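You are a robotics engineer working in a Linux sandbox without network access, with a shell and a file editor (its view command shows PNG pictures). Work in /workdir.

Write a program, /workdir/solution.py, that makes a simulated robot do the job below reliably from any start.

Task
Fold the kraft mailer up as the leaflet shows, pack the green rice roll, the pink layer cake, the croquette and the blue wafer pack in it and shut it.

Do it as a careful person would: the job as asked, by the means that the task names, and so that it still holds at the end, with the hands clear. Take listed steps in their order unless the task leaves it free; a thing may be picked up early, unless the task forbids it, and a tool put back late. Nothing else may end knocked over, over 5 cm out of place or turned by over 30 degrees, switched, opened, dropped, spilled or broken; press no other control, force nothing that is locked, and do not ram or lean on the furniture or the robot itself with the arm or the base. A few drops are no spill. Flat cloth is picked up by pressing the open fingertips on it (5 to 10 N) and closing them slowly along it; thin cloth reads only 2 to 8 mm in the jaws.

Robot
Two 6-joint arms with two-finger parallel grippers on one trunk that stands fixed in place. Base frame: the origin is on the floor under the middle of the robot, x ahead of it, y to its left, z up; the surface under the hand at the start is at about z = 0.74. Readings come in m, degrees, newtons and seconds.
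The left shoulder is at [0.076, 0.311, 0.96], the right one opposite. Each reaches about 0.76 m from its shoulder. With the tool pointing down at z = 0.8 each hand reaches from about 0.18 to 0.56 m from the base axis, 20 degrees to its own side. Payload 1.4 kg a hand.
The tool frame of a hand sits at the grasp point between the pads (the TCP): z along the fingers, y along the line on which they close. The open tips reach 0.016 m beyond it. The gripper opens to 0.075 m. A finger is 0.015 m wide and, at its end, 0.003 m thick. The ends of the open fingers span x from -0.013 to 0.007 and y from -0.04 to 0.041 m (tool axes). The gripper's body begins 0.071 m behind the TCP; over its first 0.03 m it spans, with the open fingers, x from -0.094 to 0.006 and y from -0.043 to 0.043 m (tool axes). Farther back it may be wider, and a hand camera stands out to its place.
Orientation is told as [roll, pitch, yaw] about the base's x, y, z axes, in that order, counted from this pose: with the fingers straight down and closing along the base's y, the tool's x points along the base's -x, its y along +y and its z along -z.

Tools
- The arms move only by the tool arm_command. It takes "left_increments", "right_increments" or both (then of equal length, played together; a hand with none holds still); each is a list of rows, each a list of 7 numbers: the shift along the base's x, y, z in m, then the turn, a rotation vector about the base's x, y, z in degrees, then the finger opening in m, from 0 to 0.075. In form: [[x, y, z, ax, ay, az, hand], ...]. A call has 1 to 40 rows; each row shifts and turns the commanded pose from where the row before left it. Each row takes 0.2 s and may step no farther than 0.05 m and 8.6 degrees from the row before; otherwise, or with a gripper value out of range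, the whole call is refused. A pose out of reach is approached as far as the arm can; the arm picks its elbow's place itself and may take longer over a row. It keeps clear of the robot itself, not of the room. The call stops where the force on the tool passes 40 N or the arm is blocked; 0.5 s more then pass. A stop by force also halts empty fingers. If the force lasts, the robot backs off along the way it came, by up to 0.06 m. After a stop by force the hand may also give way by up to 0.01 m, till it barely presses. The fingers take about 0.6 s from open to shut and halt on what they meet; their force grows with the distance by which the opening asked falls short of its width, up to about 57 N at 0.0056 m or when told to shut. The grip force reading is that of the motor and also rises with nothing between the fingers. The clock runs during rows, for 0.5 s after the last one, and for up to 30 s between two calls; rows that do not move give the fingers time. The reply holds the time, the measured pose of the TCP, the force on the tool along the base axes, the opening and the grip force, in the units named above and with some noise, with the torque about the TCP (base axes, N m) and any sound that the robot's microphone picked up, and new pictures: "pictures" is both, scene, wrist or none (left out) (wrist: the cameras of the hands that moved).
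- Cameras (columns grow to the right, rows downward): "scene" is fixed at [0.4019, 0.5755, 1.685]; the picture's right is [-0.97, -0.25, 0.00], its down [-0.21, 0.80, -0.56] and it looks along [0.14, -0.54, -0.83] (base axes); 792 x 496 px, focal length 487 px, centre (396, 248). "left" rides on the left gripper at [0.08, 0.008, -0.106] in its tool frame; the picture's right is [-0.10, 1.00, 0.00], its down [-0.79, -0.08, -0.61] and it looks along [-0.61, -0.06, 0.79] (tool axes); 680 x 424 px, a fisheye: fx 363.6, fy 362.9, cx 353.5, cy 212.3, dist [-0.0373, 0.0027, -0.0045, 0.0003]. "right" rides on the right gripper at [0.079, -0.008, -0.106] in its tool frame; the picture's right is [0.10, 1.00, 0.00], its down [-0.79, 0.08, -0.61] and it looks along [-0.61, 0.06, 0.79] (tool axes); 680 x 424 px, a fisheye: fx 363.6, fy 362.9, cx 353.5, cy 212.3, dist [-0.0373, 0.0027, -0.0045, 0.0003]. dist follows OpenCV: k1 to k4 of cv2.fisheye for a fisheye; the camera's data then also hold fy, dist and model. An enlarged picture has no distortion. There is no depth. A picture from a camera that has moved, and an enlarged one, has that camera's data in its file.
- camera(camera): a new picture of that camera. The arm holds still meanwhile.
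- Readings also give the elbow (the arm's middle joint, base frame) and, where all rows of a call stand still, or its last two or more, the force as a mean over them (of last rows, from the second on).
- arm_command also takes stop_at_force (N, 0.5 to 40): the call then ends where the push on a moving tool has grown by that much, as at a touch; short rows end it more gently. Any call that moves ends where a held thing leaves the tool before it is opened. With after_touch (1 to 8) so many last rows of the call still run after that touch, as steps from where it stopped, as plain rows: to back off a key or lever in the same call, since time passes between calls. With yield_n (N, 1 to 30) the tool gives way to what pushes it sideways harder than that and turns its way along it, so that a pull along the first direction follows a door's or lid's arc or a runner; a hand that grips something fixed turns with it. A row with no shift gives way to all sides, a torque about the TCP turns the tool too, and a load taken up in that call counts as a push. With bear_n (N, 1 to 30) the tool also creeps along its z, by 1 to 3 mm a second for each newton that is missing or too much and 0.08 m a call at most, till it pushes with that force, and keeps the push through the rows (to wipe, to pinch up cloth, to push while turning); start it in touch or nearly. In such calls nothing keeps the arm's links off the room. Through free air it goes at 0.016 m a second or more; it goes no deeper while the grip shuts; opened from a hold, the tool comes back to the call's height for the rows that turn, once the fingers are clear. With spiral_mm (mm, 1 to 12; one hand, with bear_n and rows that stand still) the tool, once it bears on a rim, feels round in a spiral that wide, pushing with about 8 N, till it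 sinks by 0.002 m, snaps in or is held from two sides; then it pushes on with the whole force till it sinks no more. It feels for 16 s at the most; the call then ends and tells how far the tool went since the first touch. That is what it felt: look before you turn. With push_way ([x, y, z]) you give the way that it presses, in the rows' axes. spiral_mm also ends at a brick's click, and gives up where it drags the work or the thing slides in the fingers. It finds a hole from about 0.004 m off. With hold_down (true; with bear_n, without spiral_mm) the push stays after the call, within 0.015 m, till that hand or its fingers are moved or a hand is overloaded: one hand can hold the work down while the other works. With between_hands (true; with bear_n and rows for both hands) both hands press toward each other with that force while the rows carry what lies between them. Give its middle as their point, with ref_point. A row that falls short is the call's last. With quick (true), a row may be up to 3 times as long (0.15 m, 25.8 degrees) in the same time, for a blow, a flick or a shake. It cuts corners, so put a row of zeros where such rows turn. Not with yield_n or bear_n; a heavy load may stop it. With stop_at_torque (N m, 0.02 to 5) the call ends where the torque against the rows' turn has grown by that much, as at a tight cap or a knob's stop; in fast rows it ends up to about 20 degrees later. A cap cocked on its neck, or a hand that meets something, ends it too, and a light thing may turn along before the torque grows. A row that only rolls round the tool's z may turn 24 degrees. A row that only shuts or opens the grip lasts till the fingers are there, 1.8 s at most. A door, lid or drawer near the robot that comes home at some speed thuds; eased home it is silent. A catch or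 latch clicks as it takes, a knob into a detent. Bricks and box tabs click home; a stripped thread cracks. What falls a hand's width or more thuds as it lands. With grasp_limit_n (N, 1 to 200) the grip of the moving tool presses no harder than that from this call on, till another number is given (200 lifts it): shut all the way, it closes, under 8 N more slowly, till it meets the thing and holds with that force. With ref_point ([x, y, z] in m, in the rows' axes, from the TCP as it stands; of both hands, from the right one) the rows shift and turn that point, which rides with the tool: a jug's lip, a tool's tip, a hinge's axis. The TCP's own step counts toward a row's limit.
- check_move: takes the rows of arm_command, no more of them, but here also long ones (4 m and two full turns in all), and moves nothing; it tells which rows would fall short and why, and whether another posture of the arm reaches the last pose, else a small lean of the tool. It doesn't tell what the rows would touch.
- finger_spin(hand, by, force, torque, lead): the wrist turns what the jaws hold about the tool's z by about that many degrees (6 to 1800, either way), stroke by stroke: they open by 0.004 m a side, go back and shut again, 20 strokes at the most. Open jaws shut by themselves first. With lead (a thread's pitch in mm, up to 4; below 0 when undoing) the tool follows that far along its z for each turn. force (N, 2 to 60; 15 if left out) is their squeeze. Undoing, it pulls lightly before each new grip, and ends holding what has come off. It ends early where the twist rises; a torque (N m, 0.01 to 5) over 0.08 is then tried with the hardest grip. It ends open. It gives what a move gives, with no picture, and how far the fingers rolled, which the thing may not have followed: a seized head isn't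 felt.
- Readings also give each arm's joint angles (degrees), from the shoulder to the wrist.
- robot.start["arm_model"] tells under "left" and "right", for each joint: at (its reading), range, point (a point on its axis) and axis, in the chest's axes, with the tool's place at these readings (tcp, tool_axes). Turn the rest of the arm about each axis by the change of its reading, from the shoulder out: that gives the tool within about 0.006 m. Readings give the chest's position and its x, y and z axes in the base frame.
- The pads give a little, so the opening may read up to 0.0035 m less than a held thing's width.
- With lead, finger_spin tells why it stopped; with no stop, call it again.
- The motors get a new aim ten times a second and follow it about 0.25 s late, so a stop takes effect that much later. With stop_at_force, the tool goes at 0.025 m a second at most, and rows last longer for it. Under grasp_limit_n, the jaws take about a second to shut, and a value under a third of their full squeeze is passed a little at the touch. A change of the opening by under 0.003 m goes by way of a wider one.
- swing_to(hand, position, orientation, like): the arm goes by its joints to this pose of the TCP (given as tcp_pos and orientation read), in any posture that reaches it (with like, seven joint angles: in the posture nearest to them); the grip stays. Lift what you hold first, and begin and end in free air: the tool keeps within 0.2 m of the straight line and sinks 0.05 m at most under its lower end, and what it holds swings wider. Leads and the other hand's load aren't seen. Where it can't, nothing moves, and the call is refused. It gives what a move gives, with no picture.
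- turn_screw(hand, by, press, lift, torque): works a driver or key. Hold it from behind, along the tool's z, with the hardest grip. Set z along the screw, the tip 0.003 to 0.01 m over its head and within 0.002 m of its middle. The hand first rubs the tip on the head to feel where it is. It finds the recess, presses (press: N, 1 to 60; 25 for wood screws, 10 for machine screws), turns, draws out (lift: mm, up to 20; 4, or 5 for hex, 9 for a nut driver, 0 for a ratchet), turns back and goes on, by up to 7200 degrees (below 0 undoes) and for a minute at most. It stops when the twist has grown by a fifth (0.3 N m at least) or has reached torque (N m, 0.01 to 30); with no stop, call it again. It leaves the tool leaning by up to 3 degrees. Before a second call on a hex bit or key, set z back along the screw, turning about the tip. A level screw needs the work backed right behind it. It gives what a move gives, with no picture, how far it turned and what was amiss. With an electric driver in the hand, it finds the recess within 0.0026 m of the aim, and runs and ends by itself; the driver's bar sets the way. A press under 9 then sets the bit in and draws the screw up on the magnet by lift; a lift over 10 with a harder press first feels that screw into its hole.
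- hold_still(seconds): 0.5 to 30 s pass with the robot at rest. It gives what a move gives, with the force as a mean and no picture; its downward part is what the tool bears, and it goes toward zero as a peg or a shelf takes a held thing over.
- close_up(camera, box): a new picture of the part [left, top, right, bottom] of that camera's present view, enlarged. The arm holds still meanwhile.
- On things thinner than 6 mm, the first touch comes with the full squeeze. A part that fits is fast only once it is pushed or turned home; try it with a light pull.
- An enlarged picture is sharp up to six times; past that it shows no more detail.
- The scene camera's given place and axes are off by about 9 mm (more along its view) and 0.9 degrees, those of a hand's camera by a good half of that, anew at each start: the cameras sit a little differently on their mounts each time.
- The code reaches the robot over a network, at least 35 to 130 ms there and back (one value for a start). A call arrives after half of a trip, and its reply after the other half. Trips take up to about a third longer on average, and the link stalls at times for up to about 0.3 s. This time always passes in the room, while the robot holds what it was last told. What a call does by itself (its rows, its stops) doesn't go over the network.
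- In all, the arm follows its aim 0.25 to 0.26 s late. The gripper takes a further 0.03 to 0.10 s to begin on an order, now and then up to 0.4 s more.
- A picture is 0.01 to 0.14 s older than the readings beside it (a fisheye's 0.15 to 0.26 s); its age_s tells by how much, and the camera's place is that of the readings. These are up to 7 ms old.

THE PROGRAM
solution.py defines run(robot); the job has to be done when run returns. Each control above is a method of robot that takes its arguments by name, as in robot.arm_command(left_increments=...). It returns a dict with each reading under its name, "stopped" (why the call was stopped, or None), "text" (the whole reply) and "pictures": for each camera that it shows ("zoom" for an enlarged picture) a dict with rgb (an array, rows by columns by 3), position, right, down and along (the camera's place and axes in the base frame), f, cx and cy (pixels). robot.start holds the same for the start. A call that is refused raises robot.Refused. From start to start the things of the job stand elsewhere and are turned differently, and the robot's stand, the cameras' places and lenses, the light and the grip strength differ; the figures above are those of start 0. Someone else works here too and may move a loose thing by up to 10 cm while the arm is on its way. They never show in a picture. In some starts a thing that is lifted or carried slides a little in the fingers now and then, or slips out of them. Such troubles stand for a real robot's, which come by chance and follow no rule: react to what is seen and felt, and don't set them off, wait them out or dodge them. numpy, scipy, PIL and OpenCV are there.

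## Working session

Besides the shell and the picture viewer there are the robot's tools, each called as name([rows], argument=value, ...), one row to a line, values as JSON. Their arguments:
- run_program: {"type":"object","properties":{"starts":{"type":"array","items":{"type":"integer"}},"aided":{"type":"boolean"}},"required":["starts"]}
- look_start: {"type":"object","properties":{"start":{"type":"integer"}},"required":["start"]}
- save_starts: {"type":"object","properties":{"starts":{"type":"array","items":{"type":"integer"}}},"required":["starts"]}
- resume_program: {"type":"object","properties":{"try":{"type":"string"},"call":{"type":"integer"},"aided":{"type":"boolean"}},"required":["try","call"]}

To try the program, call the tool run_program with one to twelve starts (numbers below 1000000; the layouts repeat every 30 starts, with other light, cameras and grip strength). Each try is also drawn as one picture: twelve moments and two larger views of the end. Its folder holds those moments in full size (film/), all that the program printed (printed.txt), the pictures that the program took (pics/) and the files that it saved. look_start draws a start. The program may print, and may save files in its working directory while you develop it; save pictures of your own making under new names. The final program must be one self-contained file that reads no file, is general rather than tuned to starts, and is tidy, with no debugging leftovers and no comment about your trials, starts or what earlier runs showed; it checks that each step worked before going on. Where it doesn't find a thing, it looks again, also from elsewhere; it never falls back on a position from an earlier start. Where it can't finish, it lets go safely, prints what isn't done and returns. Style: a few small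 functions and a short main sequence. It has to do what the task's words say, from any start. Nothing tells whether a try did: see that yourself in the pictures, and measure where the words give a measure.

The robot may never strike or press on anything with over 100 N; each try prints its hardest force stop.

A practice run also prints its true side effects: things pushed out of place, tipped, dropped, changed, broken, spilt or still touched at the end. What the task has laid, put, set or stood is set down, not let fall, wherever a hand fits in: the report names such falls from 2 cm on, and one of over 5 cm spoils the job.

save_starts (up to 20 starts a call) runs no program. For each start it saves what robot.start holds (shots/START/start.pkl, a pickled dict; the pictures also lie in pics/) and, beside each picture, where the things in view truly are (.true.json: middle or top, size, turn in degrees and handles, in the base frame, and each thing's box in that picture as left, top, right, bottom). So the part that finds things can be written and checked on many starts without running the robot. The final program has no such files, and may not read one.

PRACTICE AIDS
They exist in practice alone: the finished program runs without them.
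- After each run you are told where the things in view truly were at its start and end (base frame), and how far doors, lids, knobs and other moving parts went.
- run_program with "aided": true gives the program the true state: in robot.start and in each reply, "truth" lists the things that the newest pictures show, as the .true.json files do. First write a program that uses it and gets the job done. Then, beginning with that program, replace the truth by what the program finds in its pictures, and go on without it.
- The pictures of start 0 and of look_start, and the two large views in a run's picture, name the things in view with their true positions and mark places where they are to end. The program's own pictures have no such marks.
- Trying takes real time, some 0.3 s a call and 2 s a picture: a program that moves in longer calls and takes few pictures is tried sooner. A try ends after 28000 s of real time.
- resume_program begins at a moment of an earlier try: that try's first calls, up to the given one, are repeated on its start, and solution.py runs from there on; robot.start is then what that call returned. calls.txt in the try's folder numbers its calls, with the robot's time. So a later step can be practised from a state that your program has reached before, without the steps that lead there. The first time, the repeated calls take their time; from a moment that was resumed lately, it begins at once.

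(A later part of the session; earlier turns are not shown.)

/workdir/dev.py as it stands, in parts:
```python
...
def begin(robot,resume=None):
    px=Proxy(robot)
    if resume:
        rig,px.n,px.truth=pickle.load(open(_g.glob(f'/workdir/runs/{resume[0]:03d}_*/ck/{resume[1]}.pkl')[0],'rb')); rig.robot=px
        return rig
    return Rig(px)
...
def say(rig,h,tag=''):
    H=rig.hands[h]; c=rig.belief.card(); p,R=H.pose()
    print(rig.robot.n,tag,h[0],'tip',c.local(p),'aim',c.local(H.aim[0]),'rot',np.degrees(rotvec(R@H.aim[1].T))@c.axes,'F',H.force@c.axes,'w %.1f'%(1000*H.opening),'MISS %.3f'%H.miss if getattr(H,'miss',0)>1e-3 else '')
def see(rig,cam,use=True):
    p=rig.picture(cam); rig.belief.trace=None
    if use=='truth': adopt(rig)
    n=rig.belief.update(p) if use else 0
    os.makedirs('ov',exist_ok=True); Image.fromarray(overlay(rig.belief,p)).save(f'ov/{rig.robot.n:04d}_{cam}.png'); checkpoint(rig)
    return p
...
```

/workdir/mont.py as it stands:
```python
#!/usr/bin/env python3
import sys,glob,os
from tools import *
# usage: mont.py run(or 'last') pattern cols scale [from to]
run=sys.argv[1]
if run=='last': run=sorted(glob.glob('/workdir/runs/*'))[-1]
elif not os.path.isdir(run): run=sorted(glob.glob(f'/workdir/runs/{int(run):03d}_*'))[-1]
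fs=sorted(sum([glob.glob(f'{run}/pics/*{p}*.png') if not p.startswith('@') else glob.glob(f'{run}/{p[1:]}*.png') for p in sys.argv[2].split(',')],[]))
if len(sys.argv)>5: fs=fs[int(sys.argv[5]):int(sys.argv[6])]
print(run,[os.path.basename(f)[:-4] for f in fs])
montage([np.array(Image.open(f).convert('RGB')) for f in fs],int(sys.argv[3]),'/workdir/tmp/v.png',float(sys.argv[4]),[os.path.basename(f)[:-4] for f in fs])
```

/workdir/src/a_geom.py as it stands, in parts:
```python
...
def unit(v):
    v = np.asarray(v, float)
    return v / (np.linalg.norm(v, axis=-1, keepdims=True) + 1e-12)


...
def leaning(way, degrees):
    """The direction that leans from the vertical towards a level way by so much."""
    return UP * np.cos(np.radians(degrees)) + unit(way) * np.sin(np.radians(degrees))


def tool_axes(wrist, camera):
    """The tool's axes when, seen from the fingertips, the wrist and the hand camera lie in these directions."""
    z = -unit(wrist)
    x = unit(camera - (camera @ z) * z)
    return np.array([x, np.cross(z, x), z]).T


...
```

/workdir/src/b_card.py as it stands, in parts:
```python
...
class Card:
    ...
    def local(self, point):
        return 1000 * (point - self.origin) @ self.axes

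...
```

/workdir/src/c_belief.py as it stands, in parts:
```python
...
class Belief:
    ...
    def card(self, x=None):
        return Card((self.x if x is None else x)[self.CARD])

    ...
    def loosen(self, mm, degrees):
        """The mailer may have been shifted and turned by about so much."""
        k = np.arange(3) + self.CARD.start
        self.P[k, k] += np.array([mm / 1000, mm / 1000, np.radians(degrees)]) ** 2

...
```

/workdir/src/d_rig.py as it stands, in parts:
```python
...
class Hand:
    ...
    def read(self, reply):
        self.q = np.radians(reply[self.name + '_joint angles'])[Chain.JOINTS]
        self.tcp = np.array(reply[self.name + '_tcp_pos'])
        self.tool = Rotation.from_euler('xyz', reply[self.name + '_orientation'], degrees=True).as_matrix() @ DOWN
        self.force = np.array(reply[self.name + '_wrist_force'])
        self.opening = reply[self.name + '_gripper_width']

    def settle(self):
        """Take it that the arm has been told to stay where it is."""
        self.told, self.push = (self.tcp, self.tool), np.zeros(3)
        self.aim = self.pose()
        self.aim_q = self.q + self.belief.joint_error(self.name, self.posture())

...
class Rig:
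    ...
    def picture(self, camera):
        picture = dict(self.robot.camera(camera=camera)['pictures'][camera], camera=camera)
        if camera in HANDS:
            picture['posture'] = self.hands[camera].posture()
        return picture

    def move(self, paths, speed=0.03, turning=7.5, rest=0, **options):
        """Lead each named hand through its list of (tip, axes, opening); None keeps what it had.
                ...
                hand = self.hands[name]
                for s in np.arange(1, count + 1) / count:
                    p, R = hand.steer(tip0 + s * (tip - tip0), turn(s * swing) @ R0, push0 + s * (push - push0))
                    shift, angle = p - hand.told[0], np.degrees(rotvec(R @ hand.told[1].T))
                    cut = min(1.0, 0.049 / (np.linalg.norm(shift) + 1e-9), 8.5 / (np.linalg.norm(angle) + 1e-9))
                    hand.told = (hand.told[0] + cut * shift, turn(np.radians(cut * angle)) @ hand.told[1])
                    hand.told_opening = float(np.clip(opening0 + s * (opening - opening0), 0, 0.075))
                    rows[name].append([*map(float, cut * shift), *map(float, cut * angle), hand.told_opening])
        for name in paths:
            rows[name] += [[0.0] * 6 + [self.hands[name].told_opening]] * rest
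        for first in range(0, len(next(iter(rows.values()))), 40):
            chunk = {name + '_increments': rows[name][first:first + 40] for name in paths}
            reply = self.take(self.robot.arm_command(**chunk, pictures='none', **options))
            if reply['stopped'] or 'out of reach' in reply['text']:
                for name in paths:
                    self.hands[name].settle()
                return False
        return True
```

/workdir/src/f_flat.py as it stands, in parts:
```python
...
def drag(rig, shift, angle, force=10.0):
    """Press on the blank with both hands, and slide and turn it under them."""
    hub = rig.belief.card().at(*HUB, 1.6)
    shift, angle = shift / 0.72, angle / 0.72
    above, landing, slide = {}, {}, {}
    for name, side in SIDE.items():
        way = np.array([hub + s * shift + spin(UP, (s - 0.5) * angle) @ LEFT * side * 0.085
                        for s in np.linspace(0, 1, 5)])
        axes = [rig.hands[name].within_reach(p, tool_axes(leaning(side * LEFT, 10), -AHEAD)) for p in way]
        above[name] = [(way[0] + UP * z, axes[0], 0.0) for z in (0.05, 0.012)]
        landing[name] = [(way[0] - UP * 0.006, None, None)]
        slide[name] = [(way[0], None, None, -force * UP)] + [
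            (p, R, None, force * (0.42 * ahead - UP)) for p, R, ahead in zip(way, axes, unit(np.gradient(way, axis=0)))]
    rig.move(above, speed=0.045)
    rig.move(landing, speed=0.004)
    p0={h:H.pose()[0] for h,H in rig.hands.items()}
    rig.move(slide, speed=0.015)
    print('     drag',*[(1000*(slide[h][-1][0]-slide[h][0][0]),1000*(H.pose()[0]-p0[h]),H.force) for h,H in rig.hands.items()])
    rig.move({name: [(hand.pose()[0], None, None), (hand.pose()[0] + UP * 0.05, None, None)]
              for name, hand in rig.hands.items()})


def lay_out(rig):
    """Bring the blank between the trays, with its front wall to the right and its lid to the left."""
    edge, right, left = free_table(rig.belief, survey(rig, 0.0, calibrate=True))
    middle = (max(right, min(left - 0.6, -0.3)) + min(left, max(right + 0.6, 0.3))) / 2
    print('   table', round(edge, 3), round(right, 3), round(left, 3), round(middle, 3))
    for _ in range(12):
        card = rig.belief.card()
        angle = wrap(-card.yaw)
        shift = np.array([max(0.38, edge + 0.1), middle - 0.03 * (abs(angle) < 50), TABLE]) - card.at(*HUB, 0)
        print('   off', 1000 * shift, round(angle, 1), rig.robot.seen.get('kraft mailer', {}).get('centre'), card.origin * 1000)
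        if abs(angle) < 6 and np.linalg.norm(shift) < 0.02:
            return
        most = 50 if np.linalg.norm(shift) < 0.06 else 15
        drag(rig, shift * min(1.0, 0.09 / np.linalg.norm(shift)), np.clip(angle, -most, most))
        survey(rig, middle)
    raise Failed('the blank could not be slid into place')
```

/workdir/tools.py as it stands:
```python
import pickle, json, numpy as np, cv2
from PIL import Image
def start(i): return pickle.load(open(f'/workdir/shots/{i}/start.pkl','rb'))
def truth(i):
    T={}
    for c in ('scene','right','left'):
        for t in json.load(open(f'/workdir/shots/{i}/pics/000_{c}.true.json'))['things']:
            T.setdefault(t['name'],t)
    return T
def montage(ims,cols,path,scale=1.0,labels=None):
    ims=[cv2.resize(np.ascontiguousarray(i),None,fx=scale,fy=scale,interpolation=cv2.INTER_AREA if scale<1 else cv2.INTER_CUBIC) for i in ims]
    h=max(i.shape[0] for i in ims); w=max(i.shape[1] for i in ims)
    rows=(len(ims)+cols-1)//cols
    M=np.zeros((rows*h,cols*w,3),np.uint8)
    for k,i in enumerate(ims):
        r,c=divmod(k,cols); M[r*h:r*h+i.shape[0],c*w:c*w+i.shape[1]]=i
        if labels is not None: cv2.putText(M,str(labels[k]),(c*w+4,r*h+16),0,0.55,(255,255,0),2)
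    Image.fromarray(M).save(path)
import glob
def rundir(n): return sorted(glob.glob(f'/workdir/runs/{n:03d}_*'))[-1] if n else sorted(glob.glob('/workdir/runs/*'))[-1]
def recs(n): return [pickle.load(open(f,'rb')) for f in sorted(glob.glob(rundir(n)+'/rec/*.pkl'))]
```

```bash
cd /workdir; python3 - <<'EOF'
s=open('/workdir/src/f_flat.py').read()
s=s.replace("shift, angle = shift / 0.72, angle / 0.72","shift, angle = shift / 0.72, angle / 0.66")
s=s.replace('''        axes = [rig.hands[name].within_reach''','''        way = np.vstack([way, way[-1] + 0.016 * unit(way[-1] - way[-2])])
        axes = [rig.hands[name].within_reach''')
s=s.replace("abs(angle) < 6 and","abs(angle) < 7 and")
s=''.join(l for l in s.splitlines(True) if 'p0=' not in l and "'     drag'" not in l)
open('/workdir/src/f_flat.py','w').write(s)
EOF
cat > solution.py <<'EOF'
import sys
sys.path.insert(0,'/workdir')
from dev import *
def run(robot):
    rig=begin(robot,(32,28))
    for h,o,v0,s,hv,u,names,levers in (('right','left',-119,-1,35,30,['front wall'],[61]),('left','right',290.7,1,-20,0,['back wall','lid','tuck flap'],[233,171,57])):
        B=rig.belief.card(); H=rig.hands[h]; out=B.way(0,s)
        Rh=tool_axes(leaning(-out,20),-AHEAD)
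        def pose(d,z,tilt,w):
            R=tool_axes(leaning(out,tilt),-B.way(1,0)); y=R[:,1]*np.sign(R[:,1]@out)
            return B.at(u,v0+s*d,z)-y*w/2,R,w
        rig.move({o:[(B.at(u,hv,60),Rh,0.0),(B.at(u,hv,14),Rh,0.0)],h:[pose(12,70,18,0),pose(12,40,18,0)]},speed=0.045)
        see(rig,o); see(rig,h); B=rig.belief.card()
        rig.move({o:[(B.at(u,hv,-3),None,None)]},speed=0.004); rig.move({o:[(B.at(u,hv,1.6),None,None,-18*UP)]}); say(rig,o)
        def attempt(tilt,w,over,press,rows):
            P=lambda d,z:pose(d,z,tilt,w)
            off=B.local(P(0,0)[0])
            rig.move({h:[P(12,10),P(12,5),P(11,1),P(10,-3),P(8,-press),P(-over/2,-press),P(-over,-press)]}); p0=B.local(H.pose()[0])-off
            rig.move({h:[P(-over,-press+(20+press)*(k+1)/rows) for k in range(rows)]},speed=0.05); p1=B.local(H.pose()[0])-off
            rig.picture(h); S=rig.robot.seen; a=[S.get(n,{}).get('now',0) for n in names]
            lift=np.radians(a)@levers
            return lift,'%.0f/%.0f>%.0f:%.1f'%(s*p0[1],p0[2],s*p1[1],lift)
        for par in ((18,0,25,7,4),(12,0.04,25,10,2),(25,0,30,8,4),(18,0.04,30,8,4)):
            res=[]
            for k in range(5):
                lift,t=attempt(*par); res.append(t)
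                if lift>10: break
            m=rig.robot.seen.get('kraft mailer',{}); print(par,res,m.get('centre'),m.get('yaw'))
            rig.move({h:[pose(22,22,18,0),pose(22,40,18,0),pose(-10,40,18,0),pose(-10,8,18,0),pose(-10,3,18,0),pose(-10,-2,18,0),pose(-10,-10,18,0),pose(-10,25,18,0),pose(12,25,18,0)]})
        rig.move({o:[(B.at(u,hv,60),None,None)]})
EOF
```

```text
(no output)
```

resume_program(try="032_start15", call=28, aided=true)

```text
start 15: the program ran to its end; ended at 245 s after 140 calls; force stops 1, the hardest at 40 N; side effects: none; picture: runs/033_start15/film.png
truly, at the start (base frame, m): kraft mailer middle [0.432, 0.083, 0.741], turned -72.0 degrees; green rice roll middle [0.443, 0.393, 0.754], turned -84.0 degrees; kraft mailer inside top [0.436, 0.085, 0.742], turned -72.0 degrees; pink layer cake middle [0.523, 0.396, 0.754], turned -93.0 degrees; croquette middle [0.41, -0.343, 0.754], turned 159.0 degrees; blue wafer pack middle [0.385, -0.419, 0.753], turned 168.0 degrees; kraft mailer left outer wall middle [0.394, 0.2, 0.741], turned to -0.0 degrees (shut 90.0, open 0.0); kraft mailer left front ear middle [0.313, 0.166, 0.741], turned to -0.0 degrees (shut 90.0, open 0.0); kraft mailer left wall top middle [0.384, 0.232, 0.741], turned to 0.0 degrees (shut 90.0, open 0.0); kraft mailer left inner wall middle [0.374, 0.263, 0.741], turned to 0.0 degrees (shut 90.0, open 0.0); kraft mailer right front ear middle [0.384, -0.053, 0.741], turned to -0.0 degrees (shut 90.0, open 0.0); kraft mailer front wall middle [0.348, 0.056, 0.741], turned to 0.0 degrees (shut 90.0, open 0.0); kraft mailer left back ear middle [0.48, 0.22, 0.741], turned to 0.0 degrees (shut 90.0, open 0.0); kraft mailer back wall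 middle [0.517, 0.111, 0.741], turned to -0.0 degrees (shut 90.0, open 0.0); kraft mailer right wall top middle [0.48, -0.065, 0.741], turned to 0.0 degrees (shut 90.0, open 0.0); kraft mailer right inner wall middle [0.49, -0.096, 0.741], turned to 0.0 degrees (shut 90.0, open 0.0)
truly, at the end (base frame, m): kraft mailer middle [0.366, -0.055, 0.741], turned -11.0 degrees; green rice roll middle [0.443, 0.393, 0.754], turned -84.0 degrees; kraft mailer inside top [0.366, -0.051, 0.742], turned -11.0 degrees; pink layer cake middle [0.523, 0.396, 0.754], turned -93.0 degrees; croquette middle [0.41, -0.343, 0.754], turned 159.0 degrees; kraft mailer front wall middle [0.349, -0.142, 0.741], turned to 0.1 degrees (shut 90.0, open 0.0); kraft mailer tuck flap middle [0.415, 0.202, 0.741], turned to 0.5 degrees (shut 90.0, open 0.0); kraft mailer lid middle [0.399, 0.119, 0.741], turned to 0.0 degrees (shut 90.0, open 0.0); kraft mailer right front ear middle [0.462, -0.162, 0.741], turned to 0.2 degrees (shut 90.0, open 0.0); kraft mailer right outer wall middle [0.486, -0.078, 0.741], turned to 0.0 degrees (shut 90.0, open 0.0); kraft mailer left front ear middle [0.236, -0.119, 0.741], turned to 0.1 degrees (shut 90.0, open 0.0); kraft mailer back wall middle [0.383, 0.033, 0.741], turned to -0.0 degrees (shut 90.0, open 0.0); kraft mailer right lid wing middle [0.505, 0.1, 0.741], turned to 0.8 degrees (shut 90.0, open 0.0); kraft mailer left outer wall middle [0.245, -0.031, 0.741], turned to -0.0 degrees (shut 90.0, open 0.0); kraft mailer right wall top middle [0.519, -0.084, 0.741], turned to -0.0 degrees (shut 90.0, open 0.0); kraft mailer left wall top middle [0.212, -0.025, 0.741], turned to -0.1 degrees (shut 90.0, open 0.0)
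truly, parts that move: kraft mailer left outer wall turns from 90 (shut) to 0 (open) degrees: -0 at the start, -0 to 0.3 on the way, -0 at the end; kraft mailer left front ear turns from 90 (shut) to 0 (open) degrees: -0 at the start, -0 to 0.1 on the way, 0.1 at the end; kraft mailer left wall top turns from 90 (shut) to 0 (open) degrees: 0 at the start, -0.1 to 0 on the way, -0.1 at the end; kraft mailer left inner wall turns from 90 (shut) to 0 (open) degrees: 0 at the start, 0 to 0 on the way, 0 at the end; kraft mailer right front ear turns from 90 (shut) to 0 (open) degrees: -0 at the start, -0 to 0.3 on the way, 0.2 at the end; kraft mailer front wall turns from 90 (shut) to 0 (open) degrees: 0 at the start, 0 to 1.3 on the way, 0.1 at the end; kraft mailer left back ear turns from 90 (shut) to 0 (open) degrees: 0 at the start, 0 to 0.6 on the way, 0.5 at the end; kraft mailer back wall turns from 90 (shut) to 0 (open) degrees: -0 at the start, -0 to 0.1 on the way, -0 at the end
33  l tip [30.7 37.  -5.6] aim [30.  35.   1.6] rot [ 0.6 -0.1  0.2] F [ 2.1  0.2 14. ] w 0.0 
(18, 0, 25, 7, 4) ['7/2>-22:1.4', '5/2>-22:1.1', '6/2>-22:1.3', '7/2>-22:1.2', '7/2>-20:0.0'] [0.366, -0.064, 0.741] -10.0
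(12, 0.04, 25, 10, 2) ['7/-1>-22:0.0', '7/-1>-22:0.0', '6/-1>-21:0.1', '8/-1>-22:0.1', '7/-1>-20:0.3'] [0.366, -0.063, 0.741] -10.0
  ! 69 stopped in row 8 (right hand): the force on the tool passed its limit at 40 N (the readings are from after the stop); the commanded pose is now the measured one stopped in row 8 (right hand): the force on the tool passed its limit at 40 N (the readings are from after the stop); the commanded pose is now the measured one
(25, 0, 30, 8, 4) ['0/2>-27:0.0', '1/5>-26:0.0', '9/2>-26:0.0', '8/2>-26:0.0', '8/2>-26:0.0'] [0.366, -0.056, 0.741] -11.0
(18, 0.04, 30, 8, 4) ['9/-1>-25:0.0', '9/-1>-26:0.0', '8/-1>-25:0.0', '8/-1>-26:0.0', '8/-1>-26:0.0'] [0.367, -0.053, 0.741] -11.0
103  r tip [ -8.  -24.9  -1.1] aim [ -0.  -20.    1.6] rot [-1.4  1.3 -0.4] F [ 0.3 -1.8 18.3] w 0.2 
(18, 0, 25, 7, 4) ['-55/44>-54:0.5', '-54/45>-54:0.5', '-54/44>-54:0.5', '-54/43>-54:0.5', '-54/43>-54:0.5'] [0.367, -0.053, 0.741] -11.0
(12, 0.04, 25, 10, 2) ['-53/41>-54:0.5', '-53/42>-53:0.5', '-54/42>-54:0.5', '-52/41>-52:0.5', '-52/41>-53:0.5'] [0.367, -0.053, 0.741] -11.0
(25, 0, 30, 8, 4) ['-59/44>-58:0.5', '-59/44>-60:0.5', '-59/43>-60:0.5', '-59/43>-59:0.5', '-60/42>-60:0.5'] [0.367, -0.053, 0.741] -11.0
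(18, 0.04, 30, 8, 4) ['-60/41>-59:0.5', '-59/41>-59:0.5', '-60/43>-59:0.5', '-60/42>-59:0.5', '-59/42>-60:0.5'] [0.367, -0.053, 0.741] -11.0
```

```bash
cd /workdir; python3 - <<'EOF'
s=open('/workdir/src/d_rig.py').read()
s=s.replace('''                for name in paths:
                    self.hands[name].settle()''','''                for name in HANDS if reply['stopped'] else paths:
                    self.hands[name].settle()''')
open('/workdir/src/d_rig.py','w').write(s)
EOF
cat > solution.py <<'EOF'
import sys
sys.path.insert(0,'/workdir')
from dev import *
def run(robot):
    rig=begin(robot,(32,28))
    for h,o,v0,s,hv,u,names,levers in (('right','left',-119,-1,35,30,['front wall'],[61]),('left','right',290.7,1,-20,0,['back wall','lid','tuck flap'],[233,171,57])):
        B=rig.belief.card(); H=rig.hands[h]; out=B.way(0,s)
        Rh=tool_axes(leaning(-out,20),-AHEAD)
        def pose(d,z,tilt,w,fwd=0,down=0):
            R=tool_axes(leaning(out,tilt),-B.way(1,0)); y=R[:,1]*np.sign(R[:,1]@out)
            return B.at(u,v0+s*d,z+dz)-y*w/2,R,w,-out*fwd-UP*down
        dz=0
        rig.move({o:[(B.at(u,hv,60),Rh,0.0),(B.at(u,hv,14),Rh,0.0)],h:[pose(12,70,18,0),pose(12,30,18,0)]},speed=0.045)
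        see(rig,o); see(rig,h); B=rig.belief.card()
        rig.move({o:[(B.at(u,hv,-3),None,None)]},speed=0.004); rig.move({o:[(B.at(u,hv,1.6),None,None,-22*UP)]}); say(rig,o)
        def attempt(tilt,w,fwd,down,rows):
            P=lambda d,z,*a:pose(d,z,tilt,w,*a)
            off=B.local(P(0,0)[0])
            rig.move({h:[P(9,10),P(8,5),P(8,1),P(8,0,0,2),P(7,0,2,down),P(3,0,fwd*0.8,down),P(0,0,fwd,down),P(0,0,fwd,down)]}); p0=B.local(H.pose()[0])-off
            rig.move({h:[P(0,18*(k+1)/rows,fwd,0) for k in range(rows)]},speed=0.05); p1=B.local(H.pose()[0])-off
            rig.picture(h); S=rig.robot.seen; a=[S.get(n,{}).get('now',0) for n in names]
            lift=np.radians(a)@levers
            return lift,'%.0f/%.0f>%.0f/%.0f:%.1f'%(s*p0[1],p0[2],s*p1[1],p1[2],lift)
        for par in ((18,0,6,3,4),(12,0.04,6,4,2),(18,0,8,4,4),(18,0.04,8,4,4)):
            dz=0; rig.move({h:[pose(12,z,*par[:2]) for z in (20,10,6,2,-2,-6)]},rest=1); dz=(B.local(H.pose()[0])-B.local(pose(12,0,*par[:2])[0]))[2]+1
            res=[round(dz,1)]
            for k in range(4):
                lift,t=attempt(*par); res.append(t)
                if lift>10: break
            m=rig.robot.seen.get('kraft mailer',{}); print(par,res,m.get('centre'),m.get('yaw'))
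            rig.move({h:[pose(22,22,18,0),pose(22,40,18,0),pose(-10,40,18,0),pose(-10,8,18,0),pose(-10,3,18,0),pose(-10,-2,18,0),pose(-10,-10,18,0),pose(-10,25,18,0),pose(12,25,18,0)]})
        rig.move({o:[(B.at(u,hv,60),None,None)]})
EOF
```

```text
(no output)
```

resume_program(try="032_start15", call=28, aided=true)

```text
start 15: the program ran to its end; ended at 224 s after 115 calls; force stops 0; side effects: order box flap is still touched; picture: runs/034_start15/film.png
truly, at the start (base frame, m): kraft mailer middle [0.432, 0.083, 0.741], turned -72.0 degrees; green rice roll middle [0.443, 0.393, 0.754], turned -84.0 degrees; kraft mailer inside top [0.436, 0.085, 0.742], turned -72.0 degrees; pink layer cake middle [0.523, 0.396, 0.754], turned -93.0 degrees; croquette middle [0.41, -0.343, 0.754], turned 159.0 degrees; blue wafer pack middle [0.385, -0.419, 0.753], turned 168.0 degrees; kraft mailer left outer wall middle [0.394, 0.2, 0.741], turned to -0.0 degrees (shut 90.0, open 0.0); kraft mailer left front ear middle [0.313, 0.166, 0.741], turned to -0.0 degrees (shut 90.0, open 0.0); kraft mailer left wall top middle [0.384, 0.232, 0.741], turned to 0.0 degrees (shut 90.0, open 0.0); kraft mailer left inner wall middle [0.374, 0.263, 0.741], turned to 0.0 degrees (shut 90.0, open 0.0); kraft mailer right front ear middle [0.384, -0.053, 0.741], turned to -0.0 degrees (shut 90.0, open 0.0); kraft mailer front wall middle [0.348, 0.056, 0.741], turned to 0.0 degrees (shut 90.0, open 0.0); kraft mailer left back ear middle [0.48, 0.22, 0.741], turned to 0.0 degrees (shut 90.0, open 0.0); kraft mailer back wall middle [0.517, 0.111, 0.741], turned to -0.0 degrees (shut 90.0, open 0.0); kraft mailer right wall top middle [0.48, -0.065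, 0.741], turned to 0.0 degrees (shut 90.0, open 0.0); kraft mailer right inner wall middle [0.49, -0.096, 0.741], turned to 0.0 degrees (shut 90.0, open 0.0)
truly, at the end (base frame, m): kraft mailer middle [0.361, -0.068, 0.741], turned -10.0 degrees; green rice roll middle [0.443, 0.393, 0.754], turned -84.0 degrees; kraft mailer inside top [0.362, -0.064, 0.742], turned -10.0 degrees; pink layer cake middle [0.523, 0.396, 0.754], turned -93.0 degrees; croquette middle [0.41, -0.343, 0.754], turned 159.0 degrees; blue wafer pack middle [0.385, -0.419, 0.753], turned 168.0 degrees; kraft mailer tuck flap middle [0.405, 0.19, 0.741], turned to 0.3 degrees (shut 90.0, open 0.0); kraft mailer front wall middle [0.347, -0.155, 0.741], turned to 0.5 degrees (shut 90.0, open 0.0); kraft mailer lid middle [0.391, 0.107, 0.741], turned to -0.7 degrees (shut 90.0, open 0.0); kraft mailer back wall middle [0.376, 0.02, 0.741], turned to 0.3 degrees (shut 90.0, open 0.0); kraft mailer right outer wall middle [0.483, -0.088, 0.741], turned to 0.2 degrees (shut 90.0, open 0.0); kraft mailer right front ear middle [0.46, -0.173, 0.741], turned to 0.3 degrees (shut 90.0, open 0.0); kraft mailer left outer wall middle [0.24, -0.047, 0.741], turned to 0.3 degrees (shut 90.0, open 0.0); kraft mailer right lid wing middle [0.496, 0.091, 0.742], turned to 0.8 degrees (shut 90.0, open 0.0); kraft mailer left front ear middle [0.233, -0.135, 0.741], turned to -0.0 degrees (shut 90.0, open 0.0); kraft mailer left lid wing middle [0.286, 0.126, 0.741], turned to 0.5 degrees (shut 90.0, open 0.0)
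truly, parts that move: kraft mailer left outer wall turns from 90 (shut) to 0 (open) degrees: -0 at the start, -0 to 0.3 on the way, 0.3 at the end; kraft mailer left front ear turns from 90 (shut) to 0 (open) degrees: -0 at the start, -0 to -0 on the way, -0 at the end; kraft mailer left wall top turns from 90 (shut) to 0 (open) degrees: 0 at the start, 0 to 0 on the way, 0 at the end; kraft mailer left inner wall turns from 90 (shut) to 0 (open) degrees: 0 at the start, 0 to 0 on the way, 0 at the end; kraft mailer right front ear turns from 90 (shut) to 0 (open) degrees: -0 at the start, -0 to 0.3 on the way, 0.3 at the end; kraft mailer front wall turns from 90 (shut) to 0 (open) degrees: 0 at the start, 0 to 0.5 on the way, 0.5 at the end; kraft mailer left back ear turns from 90 (shut) to 0 (open) degrees: 0 at the start, 0 to 0.4 on the way, 0.4 at the end; kraft mailer back wall turns from 90 (shut) to 0 (open) degrees: -0 at the start, -0 to 1.5 on the way, 0.3 at the end
33  l tip [29.5 37.4 -6.7] aim [30.  35.   1.6] rot [0.6 0.  0.2] F [-0.6  1.  17.7] w 0.0 
(18, 0, 6, 3, 4) [np.float64(2.4), '-17/3>-22/28:0.0', '-17/3>-22/28:0.0', '-14/3>-22/28:0.0', '-16/3>-22/28:0.0'] [0.366, -0.069, 0.741] -9.0
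(12, 0.04, 6, 4, 2) [np.float64(3.3), '-4/0>-23/29:0.0', '-4/0>-23/28:0.0', '-4/0>-21/28:0.0', '-4/0>-23/28:0.0'] [0.366, -0.069, 0.741] -9.0
(18, 0, 8, 4, 4) [np.float64(2.9), '-2/1>-28/31:0.3', '-3/1>-29/31:0.0', '-22/6>-29/32:0.0', '-24/5>-30/32:0.0'] [0.366, -0.068, 0.741] -9.0
(18, 0.04, 8, 4, 4) [np.float64(3.4), '-4/1>-29/31:0.0', '-5/1>-28/32:0.0', '-23/5>-29/32:0.0', '-23/6>-30/32:0.0'] [0.366, -0.068, 0.741] -10.0
95  r tip [ -4.3 -19.1  -0.5] aim [  0.  -20.    1.6] rot [-0.2  0.3 -0.1] F [ 2.3  1.  18.5] w 0.2 
(18, 0, 6, 3, 4) [np.float64(-2.1), '3/-1>-23/23:0.3', '3/-1>-24/23:0.4', '3/-1>-25/24:0.5', '3/-1>-21/24:0.5'] [0.362, -0.065, 0.741] -9.0
(12, 0.04, 6, 4, 2) [np.float64(-2.1), '1/-1>-24/21:0.0', '1/-1>-23/20:0.3', '-0/-1>-18/21:0.1', '0/-1>-24/22:0.0'] [0.362, -0.065, 0.741] -9.0
(18, 0, 8, 4, 4) [np.float64(-2.0), '2/-1>-32/23:1.1', '2/-1>1/18:20.0'] [0.362, -0.065, 0.741] -9.0
(18, 0.04, 8, 4, 4) [np.float64(-1.3), '0/-1>-33/25:0.4', '-0/-1>-33/25:1.0', '-0/-1>-2/19:22.2'] [0.362, -0.066, 0.741] -9.0
  ! 142 stopped in row 11 (left hand): the held thing left the tool; the commanded pose is now the measured one stopped in row 11 (left hand): the held thing left the tool; the commanded pose is now the measured one
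```

```bash
cd /workdir; cat > solution.py <<'EOF'
import sys
sys.path.insert(0,'/workdir')
from dev import *
def run(robot):
    rig=begin(robot,(34,33))
    for h,o,v0,s,hv,u,names,levers in (('right','left',-119,-1,35,30,['front wall'],[61]),):
        B=rig.belief.card(); H=rig.hands[h]; out=B.way(0,s)
        def pose(d,z,tilt,w,fwd=0,down=0):
            R=tool_axes(leaning(out,tilt),-B.way(1,0)); y=R[:,1]*np.sign(R[:,1]@out)
            return B.at(u,v0+s*d,z+dz)-y*w/2,R,w,-out*fwd-UP*down
        def attempt(tilt,w,fwd,down,rows):
            P=lambda d,z,*a:pose(d,z,tilt,w,*a)
            off=B.local(P(0,0)[0])
            rig.move({h:[P(8,10),P(7,5),P(7,1),P(7,0,0,2),P(6,0,2,4),P(2,0,4,4),P(-2,0,5,4),P(-3,0,6,5),P(-2,0,fwd,down),P(0,0,fwd,down)]}); p0=B.local(H.pose()[0])-off
            rig.move({h:[P(0,18*(k+1)/rows,fwd,0) for k in range(rows)]},speed=0.05); p1=B.local(H.pose()[0])-off
            rig.picture(h); S=rig.robot.seen; a=[S.get(n,{}).get('now',0) for n in names]
            lift=np.radians(a)@levers
            return lift,'%.0f/%.0f>%.0f:%.1f'%(s*p0[1],p0[2],s*p1[1],lift)
        for par in ((18,0,8,10,3),(18,0,8,20,3),(18,0.04,8,20,3),(30,0,8,15,3),(30,0.03,8,15,3),(10,0.04,8,15,3),(42,0,8,15,3),(42,0.02,8,15,3),(25,0,5,15,1),(25,0,11,15,1)):
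            dz=0; rig.move({h:[pose(12,z,*par[:2]) for z in (20,10,6,2,-2,-6)]},rest=1); dz=(B.local(H.pose()[0])-B.local(pose(12,0,*par[:2])[0]))[2]+1
            res=['%.1f'%dz]
            for k in range(3):
                lift,t=attempt(*par); res.append(t)
                if lift>10: break
            m=rig.robot.seen.get('kraft mailer',{}); print(par,*res,m.get('centre'),m.get('yaw'))
            rig.move({h:[pose(22,22,18,0),pose(22,40,18,0),pose(-10,40,18,0),pose(-10,8,18,0),pose(-10,3,18,0),pose(-10,-2,18,0),pose(-10,-10,18,0),pose(-10,25,18,0),pose(12,25,18,0)]})
            rig.belief.loosen(3,1); see(rig,h); B=rig.belief.card()
EOF
```

```text
(no output)
```

resume_program(try="034_start15", call=33, aided=true)

```text
start 15: the program ran to its end; ended at 231 s after 96 calls; force stops 0; side effects: order box is still touched; picture: runs/035_start15/film.png
truly, at the start (base frame, m): kraft mailer middle [0.432, 0.083, 0.741], turned -72.0 degrees; green rice roll middle [0.443, 0.393, 0.754], turned -84.0 degrees; kraft mailer inside top [0.436, 0.085, 0.742], turned -72.0 degrees; pink layer cake middle [0.523, 0.396, 0.754], turned -93.0 degrees; croquette middle [0.41, -0.343, 0.754], turned 159.0 degrees; blue wafer pack middle [0.385, -0.419, 0.753], turned 168.0 degrees; kraft mailer left outer wall middle [0.394, 0.2, 0.741], turned to -0.0 degrees (shut 90.0, open 0.0); kraft mailer left front ear middle [0.313, 0.166, 0.741], turned to -0.0 degrees (shut 90.0, open 0.0); kraft mailer left wall top middle [0.384, 0.232, 0.741], turned to 0.0 degrees (shut 90.0, open 0.0); kraft mailer left inner wall middle [0.374, 0.263, 0.741], turned to 0.0 degrees (shut 90.0, open 0.0); kraft mailer right front ear middle [0.384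, -0.053, 0.741], turned to -0.0 degrees (shut 90.0, open 0.0); kraft mailer front wall middle [0.348, 0.056, 0.741], turned to 0.0 degrees (shut 90.0, open 0.0); kraft mailer left back ear middle [0.48, 0.22, 0.741], turned to 0.0 degrees (shut 90.0, open 0.0); kraft mailer back wall middle [0.517, 0.111, 0.741], turned to -0.0 degrees (shut 90.0, open 0.0); kraft mailer right wall top middle [0.48, -0.065, 0.741], turned to 0.0 degrees (shut 90.0, open 0.0); kraft mailer right inner wall middle [0.49, -0.096, 0.741], turned to 0.0 degrees (shut 90.0, open 0.0)
truly, at the end (base frame, m): kraft mailer middle [0.365, -0.066, 0.741], turned -10.0 degrees; green rice roll middle [0.443, 0.393, 0.754], turned -84.0 degrees; kraft mailer inside top [0.366, -0.062, 0.742], turned -10.0 degrees; pink layer cake middle [0.523, 0.396, 0.754], turned -93.0 degrees; croquette middle [0.41, -0.343, 0.754], turned 159.0 degrees; blue wafer pack middle [0.385, -0.419, 0.753], turned 168.0 degrees; kraft mailer back wall middle [0.38, 0.021, 0.741], turned to 0.0 degrees (shut 90.0, open 0.0); kraft mailer front wall middle [0.351, -0.154, 0.745], turned to 7.2 degrees (shut 90.0, open 0.0); kraft mailer right back ear middle [0.494, 0.0, 0.741], turned to 0.6 degrees (shut 90.0, open 0.0); kraft mailer right outer wall middle [0.487, -0.087, 0.741], turned to 0.0 degrees (shut 90.0, open 0.0); kraft mailer right front ear middle [0.464, -0.172, 0.745], turned to 0.2 degrees (shut 90.0, open 0.0); kraft mailer right wall top middle [0.519, -0.093, 0.741], turned to -0.0 degrees (shut 90.0, open 0.0); kraft mailer lid middle [0.395, 0.108, 0.741], turned to -0.0 degrees (shut 90.0, open 0.0); kraft mailer left front ear middle [0.237, -0.133, 0.745], turned to -0.0 degrees (shut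 90.0, open 0.0); kraft mailer left back ear middle [0.267, 0.039, 0.741], turned to 0.3 degrees (shut 90.0, open 0.0); kraft mailer right lid wing middle [0.501, 0.091, 0.741], turned to 0.8 degrees (shut 90.0, open 0.0)
truly, parts that move: kraft mailer left outer wall turns from 90 (shut) to 0 (open) degrees: -0 at the start, -0 to -0 on the way, 0 at the end; kraft mailer left front ear turns from 90 (shut) to 0 (open) degrees: -0 at the start, -0 to -0 on the way, -0 at the end; kraft mailer left wall top turns from 90 (shut) to 0 (open) degrees: 0 at the start, 0 to 0 on the way, 0 at the end; kraft mailer left inner wall turns from 90 (shut) to 0 (open) degrees: 0 at the start, 0 to 0 on the way, 0 at the end; kraft mailer right front ear turns from 90 (shut) to 0 (open) degrees: -0 at the start, -0 to 0.3 on the way, 0.2 at the end; kraft mailer front wall turns from 90 (shut) to 0 (open) degrees: 0 at the start, 0 to 30.6 on the way, 7.2 at the end; kraft mailer left back ear turns from 90 (shut) to 0 (open) degrees: 0 at the start, 0 to 0.4 on the way, 0.3 at the end; kraft mailer back wall turns from 90 (shut) to 0 (open) degrees: -0 at the start, -0 to 0.5 on the way, 0 at the end
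(18, 0, 8, 10, 3) 2.6 -2/-1>-27:0.0 -2/-1>-27:0.0 -2/-1>-26:0.0 [0.366, -0.069, 0.741] -9.0
(18, 0, 8, 20, 3) 1.9 -3/-2>-27:0.0 -3/-2>-27:0.0 -3/-2>-27:0.0 [0.366, -0.068, 0.741] -9.0
(18, 0.04, 8, 20, 3) 2.5 -4/-3>-27:0.0 -4/-2>-27:0.0 -4/-2>-26:0.0 [0.366, -0.068, 0.741] -9.0
(30, 0, 8, 15, 3) 1.6 -2/-2>-23:0.0 -2/-1>-23:0.0 -2/-1>-24:0.0 [0.365, -0.068, 0.741] -9.0
(30, 0.03, 8, 15, 3) 2.2 -3/-2>-21:0.0 -2/-2>-23:0.0 -2/-2>-22:0.0 [0.365, -0.068, 0.741] -10.0
(10, 0.04, 8, 15, 3) 1.9 -5/-2>-29:0.0 -5/-2>-28:1.2 -6/-2>-10:21.0 [0.365, -0.067, 0.741] -10.0
(42, 0, 8, 15, 3) 1.5 0/-3>-5:22.9 [0.365, -0.067, 0.741] -10.0
(42, 0.02, 8, 15, 3) 2.5 -4/-3>-12:28.0 [0.365, -0.067, 0.741] -10.0
(25, 0, 5, 15, 1) 1.9 -0/-2>-7:25.8 [0.365, -0.067, 0.741] -10.0
(25, 0, 11, 15, 1) 2.1 -2/-1>-11:32.6 [0.365, -0.066, 0.741] -10.0
```

```bash
cd /workdir; ls; wc -l src/*.py dev.py solution.py tools.py mont.py; ls runs | tail -20
```

```text
__pycache__
dev.py
kin.py
lib.py
mont.py
pics
runs
shots
solution.py
src
start0
t1.py
t2.py
t3.py
t4.py
t5.py
t6.py
t7.py
tmp
tools.py
vis0.py
  134 src/a_geom.py
  135 src/b_card.py
  200 src/c_belief.py
  118 src/d_rig.py
   66 src/e_find.py
   58 src/f_flat.py
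   97 dev.py
   27 solution.py
   21 tools.py
   11 mont.py
  867 total
017_start15
018_start15
019_start15
020_start15
021_start15
022_start15
023_start15
024_start15
025_start15
026_start15
027_start15
028_start15
029_start15
030_start18
030_start7
031_start15
032_start15
033_start15
034_start15
035_start15
```

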